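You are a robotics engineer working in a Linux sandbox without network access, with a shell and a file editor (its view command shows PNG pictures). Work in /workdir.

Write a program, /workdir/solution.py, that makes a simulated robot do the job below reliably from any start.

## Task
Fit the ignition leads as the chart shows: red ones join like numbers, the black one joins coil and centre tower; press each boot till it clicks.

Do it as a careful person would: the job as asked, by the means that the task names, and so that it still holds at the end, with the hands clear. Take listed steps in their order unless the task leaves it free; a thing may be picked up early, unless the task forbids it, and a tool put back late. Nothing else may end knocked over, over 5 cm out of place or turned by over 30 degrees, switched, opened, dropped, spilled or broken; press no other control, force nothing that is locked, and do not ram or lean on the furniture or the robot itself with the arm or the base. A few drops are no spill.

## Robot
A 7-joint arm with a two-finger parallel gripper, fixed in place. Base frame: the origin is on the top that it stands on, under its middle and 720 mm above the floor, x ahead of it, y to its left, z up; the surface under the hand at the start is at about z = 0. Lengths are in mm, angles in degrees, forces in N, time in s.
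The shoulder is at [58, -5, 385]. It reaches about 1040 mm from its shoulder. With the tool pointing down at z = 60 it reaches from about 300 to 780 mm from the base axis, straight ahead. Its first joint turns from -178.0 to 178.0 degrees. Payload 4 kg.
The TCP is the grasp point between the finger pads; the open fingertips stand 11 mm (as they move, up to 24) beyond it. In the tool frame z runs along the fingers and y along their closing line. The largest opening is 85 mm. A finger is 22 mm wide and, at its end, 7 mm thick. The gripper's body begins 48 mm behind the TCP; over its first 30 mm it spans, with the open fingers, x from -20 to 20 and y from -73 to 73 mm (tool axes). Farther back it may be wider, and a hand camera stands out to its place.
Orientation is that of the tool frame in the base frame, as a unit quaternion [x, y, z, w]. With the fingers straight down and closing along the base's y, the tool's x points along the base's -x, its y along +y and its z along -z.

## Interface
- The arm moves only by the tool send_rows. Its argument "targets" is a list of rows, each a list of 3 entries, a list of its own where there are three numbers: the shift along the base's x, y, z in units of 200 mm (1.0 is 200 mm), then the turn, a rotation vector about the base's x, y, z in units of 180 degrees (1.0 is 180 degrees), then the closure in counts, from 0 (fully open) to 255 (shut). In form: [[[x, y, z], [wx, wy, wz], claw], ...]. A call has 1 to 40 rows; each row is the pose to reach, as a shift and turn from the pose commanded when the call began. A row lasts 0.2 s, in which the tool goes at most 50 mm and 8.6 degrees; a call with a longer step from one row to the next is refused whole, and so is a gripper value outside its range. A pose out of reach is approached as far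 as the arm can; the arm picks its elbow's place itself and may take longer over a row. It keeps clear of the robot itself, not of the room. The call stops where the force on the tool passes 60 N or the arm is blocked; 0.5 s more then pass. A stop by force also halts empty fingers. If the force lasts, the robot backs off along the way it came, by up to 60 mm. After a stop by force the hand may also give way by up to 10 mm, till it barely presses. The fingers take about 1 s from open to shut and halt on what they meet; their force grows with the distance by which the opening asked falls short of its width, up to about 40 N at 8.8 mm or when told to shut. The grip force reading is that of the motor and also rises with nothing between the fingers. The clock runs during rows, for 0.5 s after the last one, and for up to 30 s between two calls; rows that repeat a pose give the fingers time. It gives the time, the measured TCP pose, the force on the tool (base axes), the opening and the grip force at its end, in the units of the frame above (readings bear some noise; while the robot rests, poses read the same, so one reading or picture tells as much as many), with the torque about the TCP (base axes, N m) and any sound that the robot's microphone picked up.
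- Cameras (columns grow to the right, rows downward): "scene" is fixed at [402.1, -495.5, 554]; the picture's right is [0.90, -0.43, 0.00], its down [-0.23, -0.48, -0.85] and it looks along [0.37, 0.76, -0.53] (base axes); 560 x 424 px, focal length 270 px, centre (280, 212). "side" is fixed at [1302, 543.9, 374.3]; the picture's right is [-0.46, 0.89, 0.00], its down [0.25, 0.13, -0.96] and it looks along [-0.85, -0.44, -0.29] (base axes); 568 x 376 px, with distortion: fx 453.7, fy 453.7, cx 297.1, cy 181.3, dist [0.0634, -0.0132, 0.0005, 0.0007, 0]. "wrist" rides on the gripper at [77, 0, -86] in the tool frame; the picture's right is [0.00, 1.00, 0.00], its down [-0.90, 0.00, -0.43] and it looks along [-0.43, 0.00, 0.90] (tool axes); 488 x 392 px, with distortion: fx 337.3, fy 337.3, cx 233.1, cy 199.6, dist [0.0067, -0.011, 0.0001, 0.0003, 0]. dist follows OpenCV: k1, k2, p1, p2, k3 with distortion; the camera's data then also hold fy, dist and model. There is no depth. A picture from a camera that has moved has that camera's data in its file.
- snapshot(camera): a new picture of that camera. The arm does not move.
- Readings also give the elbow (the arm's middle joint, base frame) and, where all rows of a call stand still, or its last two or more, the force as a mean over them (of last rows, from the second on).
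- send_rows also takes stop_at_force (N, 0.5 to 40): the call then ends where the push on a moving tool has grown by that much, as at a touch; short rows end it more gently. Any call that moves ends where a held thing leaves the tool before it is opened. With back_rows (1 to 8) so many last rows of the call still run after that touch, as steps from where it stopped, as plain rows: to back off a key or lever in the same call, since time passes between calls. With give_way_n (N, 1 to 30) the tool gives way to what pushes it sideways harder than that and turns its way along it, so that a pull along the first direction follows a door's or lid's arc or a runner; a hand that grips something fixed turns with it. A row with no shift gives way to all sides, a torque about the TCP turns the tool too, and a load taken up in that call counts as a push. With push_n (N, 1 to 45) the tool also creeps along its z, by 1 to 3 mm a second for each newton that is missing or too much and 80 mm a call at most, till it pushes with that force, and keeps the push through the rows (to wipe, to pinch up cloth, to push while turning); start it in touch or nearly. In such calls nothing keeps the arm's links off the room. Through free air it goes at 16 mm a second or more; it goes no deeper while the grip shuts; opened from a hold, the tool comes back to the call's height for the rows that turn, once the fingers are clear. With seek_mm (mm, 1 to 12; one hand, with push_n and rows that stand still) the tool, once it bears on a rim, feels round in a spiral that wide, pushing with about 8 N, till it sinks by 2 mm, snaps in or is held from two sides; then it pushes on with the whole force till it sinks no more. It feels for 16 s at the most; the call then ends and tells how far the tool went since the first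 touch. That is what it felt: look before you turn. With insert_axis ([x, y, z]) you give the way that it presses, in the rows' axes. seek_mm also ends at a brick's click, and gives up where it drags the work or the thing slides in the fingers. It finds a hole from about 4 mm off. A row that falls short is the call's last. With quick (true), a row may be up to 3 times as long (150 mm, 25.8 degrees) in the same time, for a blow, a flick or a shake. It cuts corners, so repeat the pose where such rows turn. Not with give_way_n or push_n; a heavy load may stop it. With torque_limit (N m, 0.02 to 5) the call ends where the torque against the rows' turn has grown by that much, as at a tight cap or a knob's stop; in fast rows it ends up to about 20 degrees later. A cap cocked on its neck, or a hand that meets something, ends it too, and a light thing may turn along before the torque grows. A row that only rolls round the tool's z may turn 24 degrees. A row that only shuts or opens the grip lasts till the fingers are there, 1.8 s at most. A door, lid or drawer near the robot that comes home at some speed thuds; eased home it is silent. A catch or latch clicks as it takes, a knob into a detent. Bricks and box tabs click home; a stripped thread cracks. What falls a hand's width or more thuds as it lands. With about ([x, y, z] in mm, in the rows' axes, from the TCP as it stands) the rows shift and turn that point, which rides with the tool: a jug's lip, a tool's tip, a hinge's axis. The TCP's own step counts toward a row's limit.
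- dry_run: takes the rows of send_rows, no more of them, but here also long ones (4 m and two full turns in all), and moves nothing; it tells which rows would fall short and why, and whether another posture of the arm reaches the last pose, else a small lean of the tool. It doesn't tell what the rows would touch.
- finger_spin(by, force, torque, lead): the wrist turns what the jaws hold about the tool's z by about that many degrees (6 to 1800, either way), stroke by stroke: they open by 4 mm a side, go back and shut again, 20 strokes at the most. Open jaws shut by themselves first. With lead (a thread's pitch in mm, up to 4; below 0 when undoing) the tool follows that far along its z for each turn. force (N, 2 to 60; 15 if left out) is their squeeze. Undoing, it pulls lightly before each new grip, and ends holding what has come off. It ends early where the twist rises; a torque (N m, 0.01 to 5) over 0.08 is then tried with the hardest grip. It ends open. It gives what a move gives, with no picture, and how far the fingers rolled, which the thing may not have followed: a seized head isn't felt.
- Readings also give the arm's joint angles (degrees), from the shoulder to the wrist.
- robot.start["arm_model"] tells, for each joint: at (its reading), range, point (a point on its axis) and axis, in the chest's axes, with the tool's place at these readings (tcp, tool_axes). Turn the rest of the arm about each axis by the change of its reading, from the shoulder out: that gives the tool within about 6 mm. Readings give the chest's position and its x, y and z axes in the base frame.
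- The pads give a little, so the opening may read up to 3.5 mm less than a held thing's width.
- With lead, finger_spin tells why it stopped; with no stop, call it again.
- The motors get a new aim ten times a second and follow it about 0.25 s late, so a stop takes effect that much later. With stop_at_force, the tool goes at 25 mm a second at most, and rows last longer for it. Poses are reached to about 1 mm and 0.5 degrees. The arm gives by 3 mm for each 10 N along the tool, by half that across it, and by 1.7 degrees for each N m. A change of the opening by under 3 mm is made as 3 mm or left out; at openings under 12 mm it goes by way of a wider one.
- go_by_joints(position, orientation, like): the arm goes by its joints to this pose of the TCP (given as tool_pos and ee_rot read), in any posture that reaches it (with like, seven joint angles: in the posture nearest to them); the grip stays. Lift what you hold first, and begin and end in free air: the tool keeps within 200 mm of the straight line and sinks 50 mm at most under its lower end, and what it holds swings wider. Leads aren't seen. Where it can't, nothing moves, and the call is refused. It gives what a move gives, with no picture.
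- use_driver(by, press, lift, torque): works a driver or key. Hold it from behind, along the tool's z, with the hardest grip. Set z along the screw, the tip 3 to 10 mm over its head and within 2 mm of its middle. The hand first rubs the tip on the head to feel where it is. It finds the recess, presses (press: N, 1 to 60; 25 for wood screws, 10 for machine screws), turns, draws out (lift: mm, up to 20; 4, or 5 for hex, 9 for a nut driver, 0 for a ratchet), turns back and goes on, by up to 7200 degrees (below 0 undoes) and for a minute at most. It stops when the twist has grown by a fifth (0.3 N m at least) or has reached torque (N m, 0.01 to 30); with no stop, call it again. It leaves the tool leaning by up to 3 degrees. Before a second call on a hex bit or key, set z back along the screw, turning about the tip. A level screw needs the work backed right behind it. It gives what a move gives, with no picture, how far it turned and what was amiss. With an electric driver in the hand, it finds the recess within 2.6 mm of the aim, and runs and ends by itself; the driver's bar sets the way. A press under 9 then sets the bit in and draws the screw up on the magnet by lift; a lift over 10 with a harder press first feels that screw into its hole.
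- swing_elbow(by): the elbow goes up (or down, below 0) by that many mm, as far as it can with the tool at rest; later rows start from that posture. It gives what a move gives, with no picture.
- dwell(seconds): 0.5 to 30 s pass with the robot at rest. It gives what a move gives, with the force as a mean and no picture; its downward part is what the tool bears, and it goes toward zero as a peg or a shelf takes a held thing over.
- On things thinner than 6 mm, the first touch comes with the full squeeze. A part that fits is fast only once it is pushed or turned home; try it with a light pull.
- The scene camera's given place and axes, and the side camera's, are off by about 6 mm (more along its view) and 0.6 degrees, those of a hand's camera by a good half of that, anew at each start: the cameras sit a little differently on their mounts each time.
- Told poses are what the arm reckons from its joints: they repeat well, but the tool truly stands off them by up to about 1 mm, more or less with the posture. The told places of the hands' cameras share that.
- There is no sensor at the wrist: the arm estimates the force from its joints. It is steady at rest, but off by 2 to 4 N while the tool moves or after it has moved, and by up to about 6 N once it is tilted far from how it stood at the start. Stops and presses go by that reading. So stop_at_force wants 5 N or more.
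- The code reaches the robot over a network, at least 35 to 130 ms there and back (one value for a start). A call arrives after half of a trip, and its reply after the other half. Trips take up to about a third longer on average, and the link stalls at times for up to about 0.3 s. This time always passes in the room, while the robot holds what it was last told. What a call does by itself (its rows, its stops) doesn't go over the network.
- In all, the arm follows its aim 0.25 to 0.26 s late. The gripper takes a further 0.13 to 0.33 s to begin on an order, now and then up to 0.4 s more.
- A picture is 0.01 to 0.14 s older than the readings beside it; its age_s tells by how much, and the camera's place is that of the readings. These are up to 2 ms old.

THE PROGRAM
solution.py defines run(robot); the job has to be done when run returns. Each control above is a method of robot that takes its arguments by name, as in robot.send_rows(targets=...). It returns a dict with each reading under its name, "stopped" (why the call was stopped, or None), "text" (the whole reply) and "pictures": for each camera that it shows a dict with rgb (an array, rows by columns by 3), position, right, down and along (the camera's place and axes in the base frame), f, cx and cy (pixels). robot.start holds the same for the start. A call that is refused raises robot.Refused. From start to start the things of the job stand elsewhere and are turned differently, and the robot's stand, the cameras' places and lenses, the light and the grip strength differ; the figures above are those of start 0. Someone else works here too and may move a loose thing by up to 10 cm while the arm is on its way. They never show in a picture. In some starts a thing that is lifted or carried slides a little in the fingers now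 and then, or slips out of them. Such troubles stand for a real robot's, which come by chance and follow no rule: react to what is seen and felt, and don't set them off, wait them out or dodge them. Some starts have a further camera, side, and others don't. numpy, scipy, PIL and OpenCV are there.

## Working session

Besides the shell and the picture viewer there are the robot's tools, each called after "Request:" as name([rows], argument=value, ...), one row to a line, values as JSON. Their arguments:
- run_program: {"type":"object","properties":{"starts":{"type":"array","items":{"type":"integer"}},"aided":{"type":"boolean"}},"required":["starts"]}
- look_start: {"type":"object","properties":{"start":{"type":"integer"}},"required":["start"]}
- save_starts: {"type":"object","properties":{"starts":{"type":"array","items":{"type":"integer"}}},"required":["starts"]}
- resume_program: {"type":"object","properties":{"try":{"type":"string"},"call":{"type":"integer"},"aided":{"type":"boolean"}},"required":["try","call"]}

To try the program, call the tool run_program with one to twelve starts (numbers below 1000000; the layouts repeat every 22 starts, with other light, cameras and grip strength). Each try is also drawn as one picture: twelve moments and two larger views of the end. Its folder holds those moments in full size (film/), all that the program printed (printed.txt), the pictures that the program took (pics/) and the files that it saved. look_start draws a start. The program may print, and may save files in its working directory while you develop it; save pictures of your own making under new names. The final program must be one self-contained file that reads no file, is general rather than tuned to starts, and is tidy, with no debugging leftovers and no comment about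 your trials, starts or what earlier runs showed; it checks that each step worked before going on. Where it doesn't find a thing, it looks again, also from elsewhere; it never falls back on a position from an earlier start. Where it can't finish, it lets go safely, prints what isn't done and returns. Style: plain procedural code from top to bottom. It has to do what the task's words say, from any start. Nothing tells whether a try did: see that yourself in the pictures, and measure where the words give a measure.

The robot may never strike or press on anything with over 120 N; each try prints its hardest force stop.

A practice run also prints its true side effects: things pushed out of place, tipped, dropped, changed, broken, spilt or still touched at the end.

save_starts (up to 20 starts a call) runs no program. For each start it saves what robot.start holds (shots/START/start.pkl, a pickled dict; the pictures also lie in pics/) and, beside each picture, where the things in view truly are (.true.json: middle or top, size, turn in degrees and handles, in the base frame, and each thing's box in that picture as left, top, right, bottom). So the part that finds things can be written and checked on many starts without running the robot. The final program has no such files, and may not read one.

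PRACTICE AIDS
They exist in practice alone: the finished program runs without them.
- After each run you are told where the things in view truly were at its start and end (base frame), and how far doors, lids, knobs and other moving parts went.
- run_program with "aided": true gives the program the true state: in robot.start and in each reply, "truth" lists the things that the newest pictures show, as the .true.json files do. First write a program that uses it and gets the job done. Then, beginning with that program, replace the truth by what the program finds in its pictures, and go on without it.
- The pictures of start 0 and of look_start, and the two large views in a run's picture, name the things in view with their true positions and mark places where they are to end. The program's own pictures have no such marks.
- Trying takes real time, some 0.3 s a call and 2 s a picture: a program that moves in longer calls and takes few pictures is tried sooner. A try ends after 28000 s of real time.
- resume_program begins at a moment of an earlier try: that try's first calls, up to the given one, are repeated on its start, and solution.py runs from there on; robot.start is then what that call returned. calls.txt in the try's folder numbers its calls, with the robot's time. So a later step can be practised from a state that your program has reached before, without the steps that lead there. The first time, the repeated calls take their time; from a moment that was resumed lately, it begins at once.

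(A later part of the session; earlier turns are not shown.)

```bash
cd /workdir && cat src/a_base.py
```

```text
"""Fit four red ignition leads and the black coil lead, pressing each boot on till it clicks.

Lengths are in mm and angles in degrees. Board frame: the origin is on the bench under the middle
of the distributor cap, u runs from the plugs to the coil, v from the front to the chart.
"""
from types import SimpleNamespace

import cv2
import numpy as np
from scipy.optimize import least_squares
from scipy.spatial import cKDTree
from scipy.spatial.transform import Rotation

UP = np.array([0.0, 0.0, 1.0])
TOOL_DOWN = np.diag([1.0, -1.0, -1.0])

# The engine board, in its own frame.
TERMINALS = {
    "plug 1": (-340, 0, 94), "plug 2": (-268, 0, 94), "plug 3": (-196, 0, 94), "plug 4": (-124, 0, 94),
    "tower 1": (-23.3, -23.3, 113), "tower 2": (23.3, -23.3, 113),
    "tower 3": (-23.3, 23.3, 113), "tower 4": (23.3, 23.3, 113),
    "centre tower": (0, 0, 121), "coil": (145, 0, 129)}
# From the back of the cap to its front, so that no fitted boot stands in the hand's way.
PAIRS = [("tower 4", "plug 4"), ("tower 3", "plug 3"), ("centre tower", "coil"), ("tower 2", "plug 2"), ("tower 1", "plug 1")]
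PLATE_TOP = 8.5
LABELS = [(u, -48, 12) for u in (-340, -268, -196, -124)] + [(u, v, 10) for u in (-54.5, 54.5) for v in (-48, 48)]
BOXES = [((-405, -62, 0), (211, 62, PLATE_TOP)), ((-377, -29, 0), (-89, 29, 42))]
CYLINDERS = [(0, 0, 47, 35, 86), (0, 0, 28, 0, 35), (145, 0, 28, 0, 102)]

# The robot's own stand, in the base frame.
STAND_BOXES = [((-97, -125, 58), (118, 218, 102))]
STAND_CYLINDERS = [(0, 0, 112, 0, 60), (-60, 175, 35, 100, 1200), (60, 0, 60, 100, 440)]


# ---------------------------------------------------------------- geometry

def norm(v):
    return np.sqrt((v * v).sum(-1))


def unit(v):
    v = np.asarray(v, float)
    return v / np.maximum(norm(v), 1e-9)[..., None]


def wrap(angle):
    return (angle + 180) % 360 - 180


def turn(rotvec):
    rotvec = np.asarray(rotvec, float)
    return Rotation.from_rotvec(rotvec.reshape(-1, 3)).as_matrix().reshape(rotvec.shape[:-1] + (3, 3))


def turn_between(r_from, r_to):
    r = r_to @ np.swapaxes(r_from, -1, -2)
    return Rotation.from_matrix(r.reshape(-1, 3, 3)).as_rotvec().reshape(r.shape[:-2] + (3,))


def apply(r, v):
    return (r @ v[..., None])[..., 0]


def yawed(angle):
    return turn(np.radians(angle)[..., None] * UP)


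def across(axis):
    """Two unit vectors square to the axis and to each other; the first is level."""
    first = unit(np.cross(axis, [1e-4, 2e-4, 1.0]))
    return first, np.cross(axis, first)


def grid(*ranges):
    return np.stack(np.meshgrid(*ranges, indexing="ij"), -1).reshape(-1, len(ranges)).astype(float)


def to_base(job, points):
    return np.asarray(points, float) @ job.axes.T + job.origin


def to_board(job, points):
    return (points - job.origin) @ job.axes


def lean_and_roll(r):
    """Split a tool orientation into its lean from straight down and its roll about the vertical."""
    axis = np.cross(-UP, r[..., 2])
    lean = unit(axis) * np.arctan2(norm(axis), -r[..., 2, 2])[..., None]
    x = apply(turn(-lean), r[..., 0])
    return lean, np.degrees(np.arctan2(x[..., 1], x[..., 0]))


def sweep(p0, r0, p1, r1, steps, long_way=0):
    """Poses from one (left out) to another; the steps make the first axis."""
    (lean0, roll0), (lean1, roll1) = lean_and_roll(r0), lean_and_roll(r1)
    roll = wrap(roll1 - roll0)
    roll = roll - 360 * np.sign(roll) * long_way
    shape = np.broadcast_shapes(p0.shape[:-1], p1.shape[:-1], roll.shape)
    t = (np.arange(1, steps + 1) / steps).reshape((-1,) + (1,) * len(shape)) + np.zeros(shape)
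    return (p0 + t[..., None] * (p1 - p0),
            turn(lean0 + t[..., None] * (lean1 - lean0)) @ yawed(roll0 + t * roll) @ TOOL_DOWN)


# ---------------------------------------------------------------- the arm

def read_arm(start):
    model = start["arm_model"]
    chest, axes = np.array(start["chest position"]), unit(model["axis"])
    skews = np.array([np.cross(np.eye(3), a) for a in axes])
    return SimpleNamespace(at=np.array(model["at"]), limits=np.array(model["range"]), axes=axes, skews=skews,
                           points=np.array(model["point"]) + chest, tcp=np.array(model["tcp"]) + chest,
                           tool=np.array(model["tool_axes"]).T)


def forward(arm, joints):
    """Tool pose, joint points and joint axes for many postures."""
    change = np.radians(joints - arm.at)[..., None, None]
    turns = np.eye(3) + np.sin(change) * arm.skews + (1 - np.cos(change)) * (arm.skews @ arm.skews)
    r, points, axes = turns[:, 0], [np.broadcast_to(arm.points[0], (len(joints), 3))], [turns[:, 0] @ arm.axes[0]]
    for j in range(1, 7):
        points.append(points[-1] + r @ (arm.points[j] - arm.points[j - 1]))
        axes.append(r @ arm.axes[j])
        r = r @ turns[:, j]
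    return points[-1] + r @ (arm.tcp - arm.points[6]), r @ arm.tool, np.stack(points, 1), np.stack(axes, 1)


def follow(arm, joints, ps, rs):
    """Predict the arm along paths, as it moves its joints least. Gives the last postures, the
    least room to a joint limit (below 0 when out of reach) and points on the upper arm and forearm."""
    joints = joints + np.zeros((ps.shape[1], 7))
    room, links = np.full(len(joints), 99.0), []
    for p_want, r_want in zip(ps, rs):
        for _ in range(3):
            p, r, points, axes = forward(arm, joints)
            error = np.concatenate([(p_want - p) / 1000, np.cross(r, r_want, axis=1).sum(2) / 2], 1)
            rates = np.concatenate([np.cross(axes, p[:, None] - points) / 1000, axes], 2)
            step = apply(rates, np.linalg.solve(np.swapaxes(rates, 1, 2) @ rates + 2e-5 * np.eye(6), error[..., None])[..., 0])
            joints = joints + np.degrees(step / np.maximum(1, np.abs(step).max(1, keepdims=True) / 0.4))
        room = np.minimum(room, np.minimum(joints - arm.limits[:, 0], arm.limits[:, 1] - joints).min(1))
        room[norm(error[:, :3]) > 0.006] = -50
        links.append(np.stack([points[:, 2], points[:, 3], (points[:, 3] + points[:, 5]) / 2], 1))
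    return joints, room, np.array(links)


def note_reply(job, reply):
    job.reply = reply
    job.joints = np.array(reply["joint angles"])
    job.at = np.array(reply["tool_pos"])
    job.at_r = Rotation.from_quat(reply["ee_rot"]).as_matrix()
    job.force = np.array(reply.get("mean force", reply["contact_force"]))
    job.heard = "snap" in reply["text"] or "click" in reply["text"]
    return not reply["stopped"] and "out of reach" not in reply["text"]


def rows_for(job, ps, rs):
    count = float(np.clip(round(254 - 3 * job.opening), 0, 255)) if job.opening > 0 else 255.0
    return [[((p - job.p) / 200).tolist(), (turn_between(job.r, r) / np.pi).tolist(), count] for p, r in zip(ps, rs)]


def send(job, ps, rs, **options):
    """Run through these poses, a row each. False if the arm was stopped or fell short."""
    while len(ps):
        far = np.flatnonzero(norm(turn_between(job.r, rs[:40])) > 2.9)
        n = far[0] if len(far) else min(40, len(ps))
        if not note_reply(job, job.robot.send_rows(targets=rows_for(job, ps[:n], rs[:n]), **options)):
            job.p, job.r = job.at, job.at_r
            return False
        job.p, job.r, ps, rs = ps[n - 1], rs[n - 1], ps[n:], rs[n:]
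    return True


def glide(job, waypoints, pace=1.0, long_way=0, **options):
    """Move through (position, orientation) waypoints at a share of the top speed, and settle."""
    p, r, ps, rs = job.p, job.r, [], []
    for k, (p_next, r_next) in enumerate(waypoints):
        way = long_way if k == 0 else 0
        swing = np.degrees(norm(turn_between(*[np.concatenate([r[None], sweep(p, r, p_next, r_next, 24, way)[1]])[s]
                                               for s in (slice(0, -1), slice(1, None))]))).max() * 24
        leg = sweep(p, r, p_next, r_next, int(max(norm(p_next - p) / 48, swing / 8.3) / pace) + 1, way)
        ps.append(leg[0])
        rs.append(leg[1])
        p, r = p_next, r_next
    return send(job, np.concatenate(ps + [p[None]]), np.concatenate(rs + [r[None]]), **options)


def shift(job, by, pace=1.0, **options):
    return glide(job, [(job.p + by, job.r)], pace, **options)


def set_fingers(job, opening):
    job.opening = opening
    send(job, np.array([job.p] * 2), np.array([job.r] * 2))


# ---------------------------------------------------------------- pictures

def as_view(picture):
    dist = picture.get("dist")
    return SimpleNamespace(rgb=picture["rgb"], eye=np.array(picture["position"], float),
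                           axes=np.stack([picture["right"], picture["down"], picture["along"]], 1),
                           focal=(picture["f"], picture.get("fy", picture["f"])), centre=(picture["cx"], picture["cy"]),
                           dist=[0, 0, 0, 0] if dist is None else [float(k) for k in dist])


def remounted(view, error):
    """The view with its camera shifted (mm) and turned (mrad) in its own axes."""
    return SimpleNamespace(**{**vars(view), "eye": view.eye + view.axes @ error[:3],
                              "axes": view.axes @ turn(error[3:] / 1000)})


def project(view, points, kind=np.float32):
    """Pixel columns, rows and depths of points."""
    local = (points.reshape(-1, 3) - view.eye).astype(kind) @ view.axes.astype(kind)
    depth = np.maximum(local[:, 2], 1e-3)
    x, y = local[:, 0] / depth, local[:, 1] / depth
    k1, k2, p1, p2 = view.dist[:4]
    r2 = np.minimum(x * x + y * y, 2)
    gain = 1 + r2 * (k1 + k2 * r2)
    x, y = x * gain + 2 * p1 * x * y + p2 * (r2 + 2 * x * x), y * gain + p1 * (r2 + 2 * y * y) + 2 * p2 * x * y
    return [a.reshape(points.shape[:-1]) for a in (view.focal[0] * x + view.centre[0], view.focal[1] * y + view.centre[1], depth)]


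def lookup(image, cols, rows, outside=0.0):
    """Values of an image between its pixels."""
    count = cols.size
    maps = np.zeros((2, (count // 1024 + 1) * 1024), np.float32)
    maps[0, :count], maps[1, :count] = cols.ravel(), rows.ravel()
    maps = np.clip(maps, -9, 9999).reshape(2, -1, 1024)
    values = cv2.remap(image, maps[0], maps[1], cv2.INTER_LINEAR, borderValue=(outside,) * 4)
    return values.reshape((-1,) + image.shape[2:])[:count].reshape(cols.shape + image.shape[2:])


def sample(view, image, points, outside=0.0):
    return lookup(image, *project(view, points)[:2], outside)


def ramp(value, zero, one):
    return np.clip((value - zero) / (one - zero), 0, 1)


def channels(view, blur=0.6):
    return cv2.split(cv2.GaussianBlur(view.rgb.astype(np.float32), (0, 0), blur) + 4)


def rough_colours(view):
    """How blue, how yellow and how red or brown each pixel is, from 0 to 1."""
    r, g, b = channels(view)
    return (ramp(b / r, 1.35, 1.75) * ramp(b / g, 1.05, 1.2),
            ramp(g / b, 1.25, 1.5) * ramp(r / g, 0.95, 1.05) * ramp(r / g, 1.9, 1.7),
            ramp(r / g, 1.55, 1.85) * ramp(g / b, 1.9, 1.6))


def camera_pose(job, eye, target, top):
    """Tool pose that puts the hand camera at eye, looking at target, with `top` up in the picture."""
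    along = unit(target - eye)
    right = unit(np.cross(along, top))
    r = np.stack([right, np.cross(along, right), along], -1) @ job.camera_r.T
    return eye - r @ job.camera_p, r


# ---------------------------------------------------------------- finding the board

def search_board(views):
    """Best match of a blue plate with a brown cap on a yellow bench: (score, x, y, yaw)."""
    cell = 8
    xs, ys = np.meshgrid(np.arange(-900, 1100, cell), np.arange(-1000, 1000, cell))
    plane = np.stack([xs, ys, np.full(xs.shape, PLATE_TOP)], -1)
    plate_like, cap_like = 0, 0
    for view in views:
        blue, yellow, brown = rough_colours(view)
        plate_like = plate_like + sample(view, blue - yellow / 2, plane)
        cap_like = cap_like + sample(view, brown, plane + 66 * UP)
    a, b = np.meshgrid(*[np.arange(-56, 57) * cell] * 2)
    disc = np.float32(np.hypot(a, b) < 40)
    cap_like = cv2.filter2D(cap_like, -1, disc / disc.sum())
    best = (-9, 0, 0, 0)
    for yaw in range(0, 360, 3):
        c, s = np.cos(np.radians(yaw)), np.sin(np.radians(yaw))
        u, v = a * c + b * s, b * c - a * s
        beyond = np.maximum(np.abs(u + 97) - 308, np.abs(v) - 62)
        bare = np.float32((beyond < 0) & ((u > -85) | (np.abs(v) > 30)) & (np.hypot(u, v) > 45))
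        rim = np.float32((beyond > 4) & (beyond < 36))
        score = cv2.filter2D(plate_like, -1, bare / bare.sum() - rim / rim.sum()) + 0.6 * cap_like
        k = score.argmax()
        best = max(best, (score.flat[k], xs.flat[k], ys.flat[k], yaw))
    return best


def place_board(job, x, y, yaw):
    job.origin, job.axes, job.yaw = np.array([x, y, 0.0]), yawed(yaw), yaw


def board_depth(job, eye, rays):
    """How far along each ray the first part of the board lies, in lengths of that ray."""
    eye, rays = to_board(job, eye), (rays @ job.axes + 1e-9).astype(np.float32)
    depth = np.full(rays.shape[:-1], 1e5, np.float32)
    flat = (rays[..., :2] ** 2).sum(-1)
    for low, high in BOXES[1:]:
        ends = np.float32(low - eye) / rays, np.float32(high - eye) / rays
        enter, leave = np.minimum(*ends).max(-1), np.maximum(*ends).min(-1)
        depth = np.where((enter < leave) & (enter > 0), np.minimum(depth, enter), depth)
    for u, v, radius, low, high in CYLINDERS + [(u, v, 6, 0, z) for u, v, z in TERMINALS.values()]:
        offset = np.float32((u, v) - eye[:2])
        middle = rays[..., :2] @ offset / flat
        chord = np.sqrt(np.maximum(middle ** 2 - (offset @ offset - radius ** 2) / flat, 0))
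        ends = np.float32(low - eye[2]) / rays[..., 2], np.float32(high - eye[2]) / rays[..., 2]
        enter, leave = np.maximum(middle - chord, np.minimum(*ends)), np.minimum(middle + chord, np.maximum(*ends))
        depth = np.where((enter < leave) & (enter > 0), np.minimum(depth, enter), depth)
    return depth


def hidden(job, view, points):
    return board_depth(job, view.eye, points - view.eye) < 0.99
```

```bash
cd /workdir && cat src/e_work.py
```

```text
# ---------------------------------------------------------------- moving and looking

# Places of the hand, and pairs of a camera place and what it looks at, in the board frame.
HOME = (-80, -200, 420)
SURVEY = [((130, -150, 530), (0, -100, 20)), ((-90, -20, 610), (-90, -90, 0)),
          ((-300, -150, 530), (-170, -100, 20)), ((-90, -380, 450), (-90, -90, 50))]
SECOND_SURVEY = [((120, -300, 480), (60, -60, 40)), ((-290, -300, 480), (-260, -60, 40)), ((-90, -200, 640), (-90, -40, 0))]
LABEL_VIEWS = [((20, -60, 350), (-20, -10, 0), -30), ((-10, -200, 280), (-40, 0, 40), -90), ((-200, -60, 350), (-150, -10, 0), -150)]
NO_CABLES = cKDTree([(0, 0, 9999)])


def steer(job, waypoints, pace):
    """Go through waypoints, feeling the way wherever the hand passes close to something rigid."""
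    for waypoint in waypoints:
        centres, radii = hand_at(*trail_of((job.p, job.r), [waypoint], 10), max(job.opening, 17))
        guard = {"stop_at_force": 20} if (room_round(job, centres) - radii).min() < 12 else {}
        if not glide(job, [waypoint], pace, **guard):
            return False
    return True


def travel(job, p, r):
    """Move through free air, rolling the hand whichever way suits the joints."""
    rooms = [follow(job.arm, job.joints, *sweep(job.p, job.r, p[None], r[None], 24, way))[1][0] for way in (0, 1)]
    return glide(job, [(p, r)], long_way=int(rooms[0] < 5 and rooms[1] > rooms[0] + 5))


def go_home(job):
    """Rise, go above the loose leads, open the hand and take up an easy posture."""
    p, r = to_base(job, HOME), yawed(job.yaw - 90) @ TOOL_DOWN
    if job.p[2] < 330:
        steer(job, [(np.r_[0.7 * job.p[:2] + 0.3 * p[:2], 350], sweep(job.p, job.r, p, r, 3)[1][0])], 0.7)
    job.opening = 85
    travel(job, p, r)
    easy = np.array([[bearing(p - (60, 0, 0)), 30, 0, 90, 0, 60, 0]])
    p0, r0 = forward(job.arm, easy)[:2]
    easy = follow(job.arm, easy, *sweep(p0, r0, p[None], r0, 10))[0][0]
    easy[6] = wrap(job.yaw - 90 - lean_and_roll(r0)[1][0])
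    if np.abs(job.joints - easy).max() > 15:
        try:
            note_reply(job, job.robot.go_by_joints(position=p.tolist(), orientation=Rotation.from_matrix(r).as_quat().tolist(),
                                                   like=easy.tolist()))
            job.p, job.r = job.at, job.at_r
        except job.robot.Refused:
            pass


def snap(job):
    return as_view(job.robot.snapshot(camera="wrist")["pictures"]["wrist"])


def look(job):
    return find_colours(job, remounted(snap(job), job.mount_error))


def aim(job, eye, target, top=-90):
    """Point the hand camera at a place on the board, from as near to `eye` as the arm easily gets."""
    eye, target = to_base(job, eye), to_base(job, target)
    inward, turned = grid(np.arange(-180, 241, 30), (0, -25, 25, -50, 50)).T
    eyes = eye - np.outer(inward, unit(np.r_[eye[:2] - (60, 0), 0]))
    targets = target - np.outer(inward / 4, unit(np.r_[target[:2] - (60, 0), 0]))
    p, r = camera_pose(job, eyes, targets, yawed(job.yaw + top + turned)[..., 0])
    cost = path_cost(job, NO_CABLES, job.joints, (job.p, job.r), [(p, r)], 85, 20)[0]
    k = np.argmin(np.abs(inward) + 3 * np.abs(turned) + 40 * cost)
    glide(job, [(p[k], r[k])])


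def survey(job, places):
    views = []
    for place in places:
        aim(job, *place)
        views.append(look(job))
    return views


def places_round(point):
    """Camera places that show a point on the board from three sides, clear of the fingers."""
    u, v, z = np.clip(point, (-520, -330, 0), (380, 160, 150))
    return [((u + du, v + dv, 470), (u, v + 50, z)) for du, dv in ((-120, -90), (0, -240), (120, -90))]


def find_board(job):
    """Find the board, and measure it and the hand camera. False if it can't be found."""
    views = [as_view(picture) for picture in job.robot.start["pictures"].values()]
    shift(job, UP * (HOME[2] - job.p[2]))
    for attempt in range(3):
        score, *place = search_board(views)
        if score > 0.6:
            place_board(job, *place)
            go_home(job)
            raw = []
            for place in LABEL_VIEWS + SURVEY:
                aim(job, *place)
                raw.append(snap(job))
            if calibrate(job, raw):
                read_light(job, [remounted(view, job.mount_error) for view in raw])
                return True
        for angle in (-70, -35, 0, 35, 70):
            travel(job, yawed(angle) @ (400 + 60 * attempt, 0, 500), yawed(angle) @ TOOL_DOWN)
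            views.append(snap(job))
    return False


# ---------------------------------------------------------------- taking a boot

def side_views(job, cables, boot):
    """From in front of a boot, swing the hand round it to each side as far as is free, and look."""
    front, views = (job.p, job.r), []
    for side in (-1, 1):
        angles = np.array((28, 20, 12))
        swings = turn(np.outer(np.radians(side * angles), boot.axis))
        p, r = boot.mouth + swings @ (front[0] - boot.mouth), swings @ front[1]
        cost = path_cost(job, cables, job.joints, front, [(p, r)], job.opening, 5)[0] - angles / 8
        k = cost.argmin()
        if cost[k] < 2 and steer(job, [(p[k], r[k])], 0.8):
            views.append(look(job))
        steer(job, [front], 0.8)
    return views


def look_closely(job, scene, grasp):
    """Go in front of the chosen boot, measure it from near and correct the grasp. False if it isn't there."""
    boot, job.opening = grasp.boot, grasp.opening
    far, near = way_in(grasp.p, grasp.r, grasp.inward)[:2]
    if not (glide(job, [far], long_way=grasp.long_way) and steer(job, [near], 0.6)):
        return False
    views = side_views(job, cables_beside(scene, boot), boot) + [look(job)]
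    views += scene.views if len(views) < 2 else []
    starts = boot.mouth + 5 * np.r_[np.zeros((2, 3)), np.eye(3), -np.eye(3)]
    mouths, axes, _ = fit_boots(views, boot.colour, starts, np.tile(boot.axis, (len(starts), 1)), 2.0, 4.0)
    mouths, axes, scores = fit_boots(views, boot.colour, mouths, axes, 0.9, 1.2)
    k = scores.argmax()
    if scores[k] < 0.45 or norm(mouths[k] - boot.mouth) > 25 or axes[k] @ boot.axis < 0.8:
        return False
    boot.mouth, boot.axis, boot.score = mouths[k], axes[k], scores[k]
    rest_on_bench(boot)
    grasp.inward = unit(grasp.inward - (grasp.inward @ boot.axis) * boot.axis)
    grasp.r = grip_frame(boot.axis, grasp.inward, np.array(grasp.slant))
    grasp.p = boot.mouth - grasp.r @ grasp.mouth
    grasp.opening = min(OPENINGS, key=lambda opening: finger_cost(views, grasp.p, grasp.r, grasp.inward, opening))
    return True


def holding(job):
    return 14.5 < job.reply["width"] < 19.5


def sweep_aside(job, grasp):
    """With a finger resting on a lead that lies alongside, open the hand to draw that lead away."""
    nudge(job, job.at + 1.5 * grasp.inward)
    set_fingers(job, 50)
    shift(job, -14 * grasp.inward, 0.3)
    set_fingers(job, OPENINGS[-1])


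def take(job, grasp):
    """Close the fingers on the boot, and note how it lies in them. False if they didn't get it."""
    if grasp.opening != job.opening:
        set_fingers(job, grasp.opening)
    if not steer(job, [(grasp.p - 20 * grasp.inward, grasp.r)], 0.5):
        return False
    target = grasp.p + job.p - job.at
    for attempt in range(3):
        glide(job, [(target, grasp.r)], 0.15, stop_at_force=9)
        if (grasp.p - job.at) @ grasp.inward < min(2.5, grasp.depth - 2.5):
            mouth, axis = (grasp.boot.mouth - job.at) @ job.at_r, grasp.boot.axis @ job.at_r
            job.mouth, job.slant = mouth * (1, 0, 1), np.degrees(np.arctan2(axis[2], axis[0]))
            set_fingers(job, 0)
            return holding(job)
        if attempt < 2:
            sweep_aside(job, grasp)
    return False


# ---------------------------------------------------------------- pressing it on

SEARCH = [(0, 0), (3, 0), (-3, 0), (6, 0), (-6, 0), (0, 3), (0, -3), (3, 3.5), (-3, -3.5), (3, -3.5), (-3, 3.5), (9, 0), (-9, 0)]


def nudge(job, p):
    """One short step, then stand still for a steady force reading."""
    return send(job, np.array([p] * 3), np.array([job.r] * 3))


def press(job, seat):
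    """Press the boot straight down from above a terminal. Gives "home", "beside" or "stuck"."""
    steer(job, [(seat + (SEATED + 5) * UP, job.r)], 0.3)
    nudge(job, job.p + (seat - job.at) * (1, 1, 0))
    rest, side = job.force, job.p[:2]
    for step in range(16):
        nudge(job, np.r_[side, job.p[2] - (8 if step == 0 else 4)])
        push, depth = job.force - rest, seat[2] + SEATED - job.at[2]
        if job.heard and depth > 10:
            return "home"
        if push[2] > 9 and depth < 8 or depth > SEATED + 9 and push[2] < 15:
            return "beside"
        if push[2] > 44:
            break
        if depth > 6:
            side = side + np.clip(0.15 * push[:2], -1.5, 1.5)
    return "stuck"


def fit(job, plan):
    """Carry the held boot to its terminal and press it till it clicks."""
    seat, r = seat_pose(job, plan.name, plan.heading, np.array(job.slant), job.mouth)
    if not (steer(job, way_up(job.p, job.r), 0.4) and holding(job)):
        return False
    if not steer(job, way_to_seat(job, job.p, job.r, seat, r, plan.trail if plan.hangs_free else None), 0.6):
        return False
    ahead = yawed(job.yaw + plan.heading)
    for along, aside in SEARCH:
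        if not holding(job):
            return False
        if press(job, seat + ahead @ (along, aside, 0)) == "home":
            return True
        glide(job, [(np.r_[job.at[:2], seat[2] + SEATED + 8], r)], 0.2)
    return False


def let_go(job, plan):
    """Open the fingers round the fitted boot and back away, on the side away from its cable."""
    glide(job, [(job.at + 0.5 * UP, job.r)], 0.2)
    set_fingers(job, RELEASE_OPENING)
    cable_side = np.sign(yawed(job.yaw + plan.trail)[:, 0] @ job.r[:, 1])
    steer(job, way_out(job.p, job.r, 0 if plan.lead.ends[0].on else -40 * cable_side), 0.6)


def put_back(job, grasp):
    """Lay the boot, if it is still held, back where it was taken, and draw the open hand away."""
    if holding(job) and norm(job.p - grasp.p) > 30:
        steer(job, [(job.p + UP * 15 - 70 * unit(job.r[:, 2] * (1, 1, 0)), job.r)] + way_up(grasp.p, grasp.r), 0.5)
        glide(job, [(grasp.p + 6 * UP, grasp.r)], 0.4, stop_at_force=9)
    set_fingers(job, 30)
    steer(job, [(job.p + 30 * UP - 70 * job.r[:, 2], job.r)], 0.5)


# ---------------------------------------------------------------- the job

def next_pair(job):
    """The pair of terminals to work on: one that is half done comes first. None if none is left."""
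    left = [pair for pair in PAIRS if not job.fitted >= set(pair) and job.misses[pair] < 7]
    return min(left, key=job.fitted.isdisjoint, default=None)


def plan_next(job, scene, pair):
    """A plan for one more end of this pair, or None; and the leads that it was chosen from."""
    anchor = next((name for name in pair if name in job.fitted), None)
    leads = [lead for lead in scene.leads if lead.colour == colour_for(pair[0]) and lead.ends[0].on == anchor]
    return plan_fit(job, scene, leads, [name for name in pair if name != anchor]) if leads else None, leads


def fit_next(job, views, pair):
    """Take a boot and press it on one terminal of the pair. False if that didn't work."""
    scene = read_scene(job, views)
    plan, leads = plan_next(job, scene, pair)
    if not plan or plan.cost > WORST_PLAN / 2 or plan.grasp.boot.score < 0.65 or job.misses[pair] > 1:
        spot = plan.grasp.boot.mouth if plan else leads[0].cable[-1] if leads and job.misses[pair] % 2 == 0 else None
        views = views + survey(job, SECOND_SURVEY if spot is None else places_round(to_board(job, spot)))
        go_home(job)
        scene = read_scene(job, views)
        plan, _ = plan_next(job, scene, pair)
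    if not plan or plan.cost > WORST_PLAN:
        return False
    if look_closely(job, scene, plan.grasp) and take(job, plan.grasp) and fit(job, plan):
        job.fitted.add(plan.name)
        job.failures = []
        let_go(job, plan)
        return True
    job.failures.append(plan.grasp)
    put_back(job, plan.grasp)
    return False


def run(robot):
    job = SimpleNamespace(robot=robot, arm=read_arm(robot.start), opening=85, fitted=set(), failures=[],
                          misses=dict.fromkeys(PAIRS, 0))
    note_reply(job, robot.start)
    job.p, job.r = job.at, job.at_r
    camera = as_view(robot.start["pictures"]["wrist"])
    job.camera_p, job.camera_r = job.r.T @ (camera.eye - job.p), job.r.T @ camera.axes
    if not find_board(job):
        print("Not done: the engine board wasn't found, so no lead is fitted.")
        return
    for _ in range(40):
        go_home(job)
        views = survey(job, SURVEY if next_pair(job) else SECOND_SURVEY)
        job.fitted -= {name for name in job.fitted if has_come_off(job, views, name)}
        pair = next_pair(job)
        if not pair:
            break
        if not fit_next(job, views, pair):
            job.misses[pair] += 1
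    go_home(job)
    missing = [name for pair in PAIRS for name in pair if name not in job.fitted]
    print("Not done: no boot is fitted on " + ", ".join(missing) + "." if missing else "All five leads are fitted.")
```

```bash
cd /workdir && cat src/b_board.py src/c_leads.py
```

```text
def plate_patch(job, view, image, u, v, half, step):
    """A square of the plate round a board point, as seen from straight above."""
    offsets = np.arange(-half, half + step / 2, step)
    points = (grid(offsets, offsets, [0]) + (u, v, PLATE_TOP)).reshape(len(offsets), -1, 3)
    return sample(view, image, to_base(job, points), np.nan)


def spot_labels(job, view, reach):
    """The white number labels that a view shows within reach of their places: (index, column, row)."""
    white = view.rgb.min(2).astype(np.float32)
    step, found = 0.5, []
    for k, (u, v, half) in enumerate(LABELS):
        if hidden(job, view, to_base(job, grid([u - half, u + half], [v - half, v + half], [PLATE_TOP]))).any():
            continue
        patch = plate_patch(job, view, white, u, v, half + 3 + reach, step)
        if np.isnan(patch).any():
            continue
        a, b = np.meshgrid(*[np.arange(-half - 3, half + 3.1, step)] * 2)
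        beyond = np.maximum(np.abs(a), np.abs(b)) - half
        edge = np.float32(-np.sign(beyond) * (np.abs(beyond) < 2.6))
        sides = [cv2.matchTemplate(patch, edge * (side > 0) * (np.abs(along) < half - 1) / (10 * half / step), cv2.TM_CCORR)
                 for side, along in ((a, b), (-a, b), (b, a), (-b, a))]
        score = cv2.resize(sum(sides) + 2 * np.min(sides, 0), None, fx=5, fy=5, interpolation=cv2.INTER_CUBIC)
        i, j = np.unravel_index(score.argmax(), score.shape)
        if min(side[i // 5, j // 5] for side in sides) > 0.22 * patch.max():
            seen = (u + (i - 2) * step / 5 - reach, v + (j - 2) * step / 5 - reach, PLATE_TOP)
            found.append((k, *project(view, to_base(job, seen))[:2]))
    return found


def calibrate(job, raw_views):
    """Fit the board's place and the hand camera's mounting to the labels. False if they don't fit."""
    places = np.array([(u, v, PLATE_TOP) for u, v, _ in LABELS])

    def misses(x, spots):
        place_board(job, *x[:3])
        errors = [np.stack(project(remounted(view, x[3:]), to_base(job, places[seen[:, 0].astype(int)]), float)[:2], 1) - seen[:, 1:]
                  for view, seen in zip(raw_views, spots) if len(seen)]
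        return np.concatenate([np.concatenate(errors).ravel(), x[3:] / (15, 15, 15, 25, 25, 25)])

    x = np.r_[job.origin[:2], job.yaw, np.zeros(6)]
    for reach in (18, 8, 3):
        spots = [np.array(spot_labels(job, remounted(view, x[3:]), reach), float) for view in raw_views]
        if sum(map(len, spots)) < 8:
            return False
        x = least_squares(misses, x, args=(spots,), loss="cauchy", f_scale=reach / 6).x
        errors = np.abs(misses(x, spots)[:-6])
    job.mount_error = x[3:]
    return np.median(errors) < 0.6 and len(errors) >= 32


# ---------------------------------------------------------------- finding the leads

CABLE = {"red": 455, "black": 265}
BOOT_LENGTH = 50
SEATED = 19
BOOT_PROFILE = np.array([(2, 8.8), (8, 8.4), (15, 8.3), (22, 8.3), (29, 8.5), (34, 8.8), (39, 7.5), (44, 6.0), (49, 4.8),
                         (56, 4.0)])
EDGE_BIAS = {"red": 0.0, "black": 0.5}


def read_light(job, views):
    """The colour of the grey plug block, by which all pictures are balanced."""
    spots = to_base(job, grid((-304, -232, -160), np.arange(-20, 21, 5), [42]))
    job.grey = np.nanmedian(np.concatenate([sample(v, v.rgb.astype(np.float32), spots, np.nan) for v in views]), 0)


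def outline(mask, unknown):
    """Signed distance in pixels to the edge of a mask, above 0 inside, from a mask of twice the size."""
    inside = cv2.distanceTransform(np.uint8(mask), cv2.DIST_L2, 5)
    outside = cv2.distanceTransform(np.uint8(~mask), cv2.DIST_L2, 5)
    signed = np.clip(np.where(mask, inside - 0.5, 0.5 - outside), -200, 200) / 2
    return [cv2.resize(np.float32(image), None, fx=0.5, fy=0.5, interpolation=cv2.INTER_AREA) for image in (signed, ~unknown)]


def finger_tip(opening):
    """How far the fingertips stand beyond the TCP."""
    return 23.3 - 12.3 * (opening / 85) ** 2.5


def finger_mask(job, view, shape):
    """Where the robot's own fingers are, in a picture of twice the size."""
    mask, half = np.zeros(shape, np.uint8), max(job.opening, 17) / 2
    for side in (-1, 1):
        corners = np.concatenate([grid((-13, 13), side * np.array((half - 2.5, half + 9.5)), [finger_tip(2 * half) + 2]),
                                  grid((-20, 20), side * np.array((half - 4.5, half + 33.5)), [-40])])
        pixels = np.stack(project(view, job.at + corners @ job.at_r.T)[:2], 1)
        cv2.fillConvexPoly(mask, cv2.convexHull(np.int32(2 * pixels)), 1)
    return mask > 0


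def find_colours(job, view):
    """Give a view its maps of red and black: distance to the edge, whether it can tell, and the board's depth."""
    height, width = view.rgb.shape[:2]
    cols, rows = np.meshgrid(np.arange(width), np.arange(height))
    rays = np.stack([(cols - view.centre[0]) / view.focal[0], (rows - view.centre[1]) / view.focal[1], np.ones(cols.shape)], -1) @ view.axes.T
    depth = board_depth(job, view.eye, rays)
    on_cap = cv2.dilate(np.uint8(norm(to_board(job, view.eye + rays * depth[..., None])[..., :2]) < 50), np.ones((5, 5)))
    balanced = np.stack(channels(view, 0.5), -1) / np.float32(job.grey + 4)
    r, g, b, on_cap = [cv2.resize(image, None, fx=2, fy=2) for image in (*cv2.split(balanced), on_cap)]
    bright, dim = np.maximum(np.maximum(r, g), b), np.minimum(np.minimum(r, g), b)
    red = r / np.maximum(g, b) > 1.7 + 0.8 * on_cap
    black = (3 * bright - 2 * dim < 0.85) & ~red
    fingers = finger_mask(job, view, red.shape)
    under_red = cv2.dilate(np.uint8(red), np.ones((7, 7))) > 0
    view.maps = {"red": cv2.merge(outline(red & ~fingers, fingers) + [depth]),
                 "black": cv2.merge(outline(black & ~fingers, fingers | under_red & ~black) + [depth])}
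    return view


def measure(view, colour, points):
    """How deep inside that colour points appear (mm, below 0 outside), and whether the view can tell."""
    cols, rows, depth = project(view, points)
    signed, known, board = np.moveaxis(lookup(view.maps[colour], cols, rows), -1, 0)
    return (signed + EDGE_BIAS[colour]) * depth / view.focal[0], (known > 0.99) & (depth > 60) & (depth < board + 4)


def thickness(views, colour, points):
    """The radius of lead that all views allow round points; -99 where fewer than two can tell."""
    least, count = np.full(len(points), 99, np.float32), np.zeros(len(points), int)
    left = np.arange(len(points))
    for view in views:
        inside, known = measure(view, colour, points[left])
        least[left] = np.minimum(least[left], np.where(known, inside, 99))
        count[left] += known
        left = left[least[left] > -8]
    return np.where(count >= 2, least, -99)


def carve(job, views, colour):
    """Points over the bench that lie in leads of a colour, with the thickness there."""
    points = to_base(job, grid(np.arange(-560, 440, 8), np.arange(-400, 200, 8), np.arange(-92, 380, 8)))
    points = points[thickness(views, colour, points) > -6]
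    points = points[room_round(job, points, for_hand=False) > -4]
    points = (points[:, None] + grid(*[(-8 / 3, 0, 8 / 3)] * 3)).reshape(-1, 3)
    thick = thickness(views, colour, points)
    return points[thick > 0.5], thick[thick > 0.5]


def distance_to(p, boxes, cylinders):
    room = np.full(p.shape[:-1], 999, np.float32)
    x, y, z = np.float32(np.moveaxis(p, -1, 0))
    gaps = [[np.maximum(a - c, c - b) for a, b, c in zip(low, high, (x, y, z))] for low, high in boxes]
    gaps += [[np.hypot(x - x0, y - y0) - radius, np.maximum(z - high, low - z)] for x0, y0, radius, low, high in cylinders]
    for gap in gaps:
        room = np.minimum(room, np.sqrt(sum(np.maximum(g, 0) ** 2 for g in gap)) + np.minimum(np.max(gap, 0), 0))
    return room


def room_round(job, points, for_hand=True):
    """Distance from points to the bench, the board and the robot's stand; for the hand also to
    the fitted boots and the space of the chart."""
    p = to_board(job, points)
    posts = [(u, v, 9, 0, z + 20) if for_hand and name in job.fitted else (u, v, 4.5, 0, z)
             for name, (u, v, z) in TERMINALS.items()]
    room = np.minimum(distance_to(p, BOXES, CYLINDERS + posts), distance_to(points, STAND_BOXES, STAND_CYLINDERS))
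    if not for_hand:
        return np.minimum(room, np.maximum(p[..., 2], -240 - p[..., 1]))
    chart = np.maximum((75 + 0.5 * p[..., 2] - p[..., 1]) * 0.89, p[..., 2] - 275)
    return np.minimum(np.minimum(room, chart), np.maximum(p[..., 2], -310 - p[..., 1]))


def boot_score(views, colour, mouth, axis, blur, least_views=2):
    """How well the outlines of boots fit the views, 1 at best. The axis points out of the mouth."""
    total, count = 0, 0
    back, radius = BOOT_PROFILE[:, :1], BOOT_PROFILE[:, 1:]
    for view in views:
        ray = unit(mouth - 20 * axis - view.eye)
        side = unit(np.cross(axis, ray))
        ahead = np.cross(side, axis) * -np.sign((axis * ray).sum(-1, keepdims=True))
        spine = mouth[:, None] - back * axis[:, None]
        rim = [mouth + 8.3 * (np.cos(a) * ahead + np.sin(a) * side) for a in (-0.8, -0.4, 0, 0.4, 0.8)]
        edge = np.concatenate([spine + radius * side[:, None], spine - radius * side[:, None], np.stack(rim, 1)], 1)
        inside, known = measure(view, colour, np.concatenate([edge, spine[:, 1::2]], 1))
        miss = np.concatenate([inside[:, :-5], np.minimum(inside[:, -5:] - 0.7 * radius[1::2, 0], 0)], 1) / blur
        fit = 1 - np.where(miss > 0, 1, 2.5) * miss ** 2 / (miss ** 2 + np.where(miss > 0, 1, 2.5))
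        weight = known * np.r_[np.ones(20), np.full(5, 2), np.ones(5)]
        total, count = total + (weight * fit).sum(1), count + weight.sum(1)
    return total / np.maximum(count, 35 * least_views)


def climb(score, x, spread, rounds=12, tries=48):
    """Improve each row of x by random steps that get smaller. Gives the rows and their scores."""
    random = np.random.default_rng(0)
    for k in range(rounds):
        steps = random.normal(size=(tries, 1, x.shape[1])) * spread * 0.08 ** (k / rounds) * random.uniform(0.2, 1, (tries, 1, 1))
        steps[0] = 0
        scores = score((x + steps).reshape(-1, x.shape[1])).reshape(tries, -1)
        x = x + steps[scores.argmax(0), 0]
    return x, scores.max(0)


def fit_boots(views, colour, mouths, axes, blur, spread=3.0):
    def score(x):
        axis = unit(x[:, 3:])
        return boot_score(views, colour, x[:, :3] + 20 * axis, axis, blur)

    x, scores = climb(score, np.c_[mouths - 20 * axes, axes], np.repeat((spread, spread / 18), 3), rounds=16)
    return x[:, :3] + 20 * unit(x[:, 3:]), unit(x[:, 3:]), scores


def best_apart(mouths, axes, scores, count):
    """Indices of the best boots that are not the same boot twice."""
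    kept = []
    middles = mouths - 20 * axes
    for k in np.argsort(-scores)[:3000]:
        if all(norm(middles[k] - middles[j]) > (16 if axes[k] @ axes[j] > 0.7 else 0) for j in kept):
            kept.append(k)
            if len(kept) == count:
                break
    return kept


def find_boots(job, views, colour, points, thick):
    """Boots of a colour among carved points, best first."""
    order = np.argsort(-thick)[:np.count_nonzero(thick > 5.3)]
    seeds = points[order[rank_in_cell(points[order] // 7) == 0][:1500]]
    k = np.arange(240) + 0.5
    ways = np.stack([np.cos(2.39996 * k), np.sin(2.39996 * k), 0 * k], 1) * np.sqrt(1 - (k / 120 - 1) ** 2)[:, None] + np.outer(k / 120 - 1, UP)
    axes, mouths = np.tile(ways, (len(seeds), 1)), (seeds[:, None] + 17 * ways).reshape(-1, 3)
    for back, least in ((46, -1.5), (5, 1.5), (30, 2.5)):
        keep = thickness(views, colour, mouths - back * axes) > least
        mouths, axes = mouths[keep], axes[keep]
    if not len(mouths):
        return []
    keep = best_apart(mouths, axes, boot_score(views, colour, mouths, axes, 3.0), 40 if colour == "red" else 16)
    mouths, axes, _ = fit_boots(views, colour, mouths[keep], axes[keep], 2.5, 5.0)
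    mouths, axes, scores = fit_boots(views, colour, mouths, axes, 1.5, 2.0)
    boots = []
    for k in np.argsort(-scores):
        middle = mouths[k] - 18 * axes[k]
        if scores[k] > 0.4 and all(norm(middle - b.mouth + 18 * b.axis) > 14 for b in boots):
            boots.append(SimpleNamespace(colour=colour, mouth=mouths[k], axis=axes[k], score=scores[k], on=None))
            rest_on_bench(boots[-1])
    return boots


def rest_on_bench(boot):
    """Correct a boot that seems to be sunk a little into the bench."""
    ends = np.array([boot.mouth, boot.mouth - 34 * boot.axis])
    sunk = 8.5 * norm(boot.axis[:2]) - ends[:, 2]
    if 0 < sunk.max() < 7:
        ends[:, 2] += sunk if abs(boot.axis[2]) < 0.1 else sunk.max()
        boot.mouth, boot.axis = ends[0], unit(ends[0] - ends[1])


def rank_in_cell(cells):
    """For each row, how many rows before it are the same."""
    keys = cells @ 211.0 ** np.arange(cells.shape[1])
    order = np.argsort(keys, kind="stable")
    ranks = np.empty(len(keys), int)
    ranks[order] = np.arange(len(keys)) - np.searchsorted(keys[order], keys[order])
    return ranks


def trace(job, views, boot, ends):
    """Follow the cable from a boot for its known length. Gives a cost and a path to each of the
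    ends, and last those of the best way to anywhere."""
    steps = round(CABLE[boot.colour] / 10)
    bends = np.array([(0, 0)] + [(size * np.cos(a), size * np.sin(a)) for size, n in ((0.1, 6), (0.22, 10), (0.4, 12))
                                 for a in np.arange(n) * 2 * np.pi / n + size])
    paths, ways, costs = (boot.mouth - BOOT_LENGTH * boot.axis)[None, None], -boot.axis[None], np.zeros(1)
    found = [(np.inf, None)] * len(ends)
    for step in range(1, steps + 3):
        first, second = across(ways)
        ways = unit(ways[:, None] + bends[:, :1] * first[:, None] + bends[:, 1:] * second[:, None])
        points = paths[:, -1:] + 10 * ways
        seen = 0
        costs = costs[:, None] + 14 * norm(bends) ** 2
        for view in views:
            inside, known = measure(view, boot.colour, points)
            costs = costs + np.where(known, np.minimum(np.maximum(3.2 - inside, 0) ** 2 / 8, 3), 0.25) * 4 / len(views)
            seen = seen + known
        costs, points, ways = (costs + 0.5 * (seen < 2)).ravel(), points.reshape(-1, 3), ways.reshape(-1, 3)
        order = np.argsort(costs)
        order = order[rank_in_cell(np.c_[points[order] // 4, ways[order] // 0.25]) == 0]
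        keep = order[np.argsort(costs[order] + 1.5 * rank_in_cell(points[order] // 24))[:260]]
        paths, ways = np.concatenate([paths[keep // len(bends)], points[keep, None]], 1), ways[keep]
        costs = costs[keep] + np.clip(-3 - room_round(job, points[keep], for_hand=False), 0, 10)
        for k, end in enumerate(ends if step >= steps - 3 else ()):
            total = (costs + (norm(paths[:, -1] - end.mouth + BOOT_LENGTH * end.axis) / 5) ** 2 + 10 * (1 - ways @ end.axis)
                     + 2 * (step - CABLE[boot.colour] / 10) ** 2)
            if total.min() < found[k][0]:
                found[k] = (total.min(), paths[total.argmin()])
    return found + [(costs.min(), paths[costs.argmin(), :-2])]


def centred(views, colour, cable):
    """A traced cable, moved onto the middle of what the views show."""
    aside, rise = grid(np.arange(-6, 6.1, 0.75), np.arange(-10, 10.1, 1)).T
    first, second = across(unit(np.gradient(cable, axis=0)))
    points = cable[:, None] + aside[:, None] * first[:, None] + rise[:, None] * second[:, None]
    costs = 0.002 * (aside ** 2 + rise ** 2)
    for view in views:
        inside, known = measure(view, colour, points)
        costs = costs + np.where(known, np.minimum(np.maximum(4.5 - inside, 0) ** 2, 16), 1)
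    return points[np.arange(len(cable)), costs.argmin(1)]


def colour_for(name):
    return "black" if name in ("coil", "centre tower") else "red"


def boot_on(job, name):
    """The boot as it stands when pressed home on a terminal."""
    mouth = to_base(job, TERMINALS[name]) - SEATED * UP
    return SimpleNamespace(colour=colour_for(name), mouth=mouth, axis=-UP, score=0.8, on=name)


def has_come_off(job, views, name):
    """Whether the views show bare air where the boot on this terminal should be."""
    points = to_base(job, TERMINALS[name]) + np.outer((5, 10, 15), UP)
    bare, telling = 0, 0
    for view in views:
        (red, known), (black, _) = measure(view, "red", points), measure(view, "black", points)
        own, other = (red, black) if colour_for(name) == "red" else (black, red)
        bare, telling = bare + (known & (own < -1) & (other < -1)).sum(), telling + (known & (other < -1)).sum()
    return bare >= max(3, 0.3 * telling)


def best_links(links, count):
    """The cheapest choice of so many links (cost, ends, path) that share no end; each one short costs 400."""
    best = (400 * count, [])
    for k, link in enumerate(links if count else ()):
        if link[0] * count < best[0]:
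            cost, rest = best_links([other for other in links[k + 1:] if not set(other[1]) & set(link[1])], count - 1)
            best = min(best, (link[0] + cost, [link] + rest), key=lambda choice: choice[0])
    return best


def find_leads(job, views, colour, boots):
    """Pair loose boots with each other, and with fitted boots whose other end is loose, by their cables."""
    open_pairs = [pair for pair in PAIRS if colour_for(pair[0]) == colour and not job.fitted >= set(pair)]
    ends = [boot_on(job, name) for pair in open_pairs for name in pair if name in job.fitted] + boots
    traces = [trace(job, views, end, ends) for end in ends]
    links = []
    for i, end in enumerate(ends):
        if end.on or end.score > 0.6 and traces[i][-1][0] < 200:
            links.append((-100 if end.on else 380 - 100 * end.score, [i], traces[i][-1][1]))
        for j in range(i + 1, len(ends)):
            (cost, path), (other, _) = sorted([traces[i][j], traces[j][i]], key=lambda way: way[0])
            cost += 0.1 * min(other, 300) + 150 * (1.8 - end.score - ends[j].score)
            if cost < 300 and not ends[j].on:
                links.append((cost - 400 * bool(end.on), [i, j], path if path is traces[i][j][1] else path[::-1]))
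    return [SimpleNamespace(colour=colour, ends=[ends[i] for i in chosen], cable=centred(views, colour, path), cost=cost)
            for cost, chosen, path in best_links(sorted(links, key=lambda link: link[0]), len(open_pairs))[1]]


def read_scene(job, views):
    """The leads that are not yet fitted at both ends, and the points of all leads that stand high."""
    leads, high = [], [np.full((1, 3), 9999.0)]
    standing = np.array([boot_on(job, name).mouth + 20 * UP for name in job.fitted] + [(0, 0, 9999)])
    for colour in CABLE:
        points, thick = carve(job, views, colour)
        high.append(points[(points[:, 2] > 40) & (thick > 1.5)][::2])
        boots = [boot for boot in find_boots(job, views, colour, points, thick)
                 if norm(standing - boot.mouth + 20 * boot.axis).min() > 25]
        leads += find_leads(job, views, colour, boots[:14])
    return SimpleNamespace(views=views, leads=leads, high=np.concatenate(high))
```

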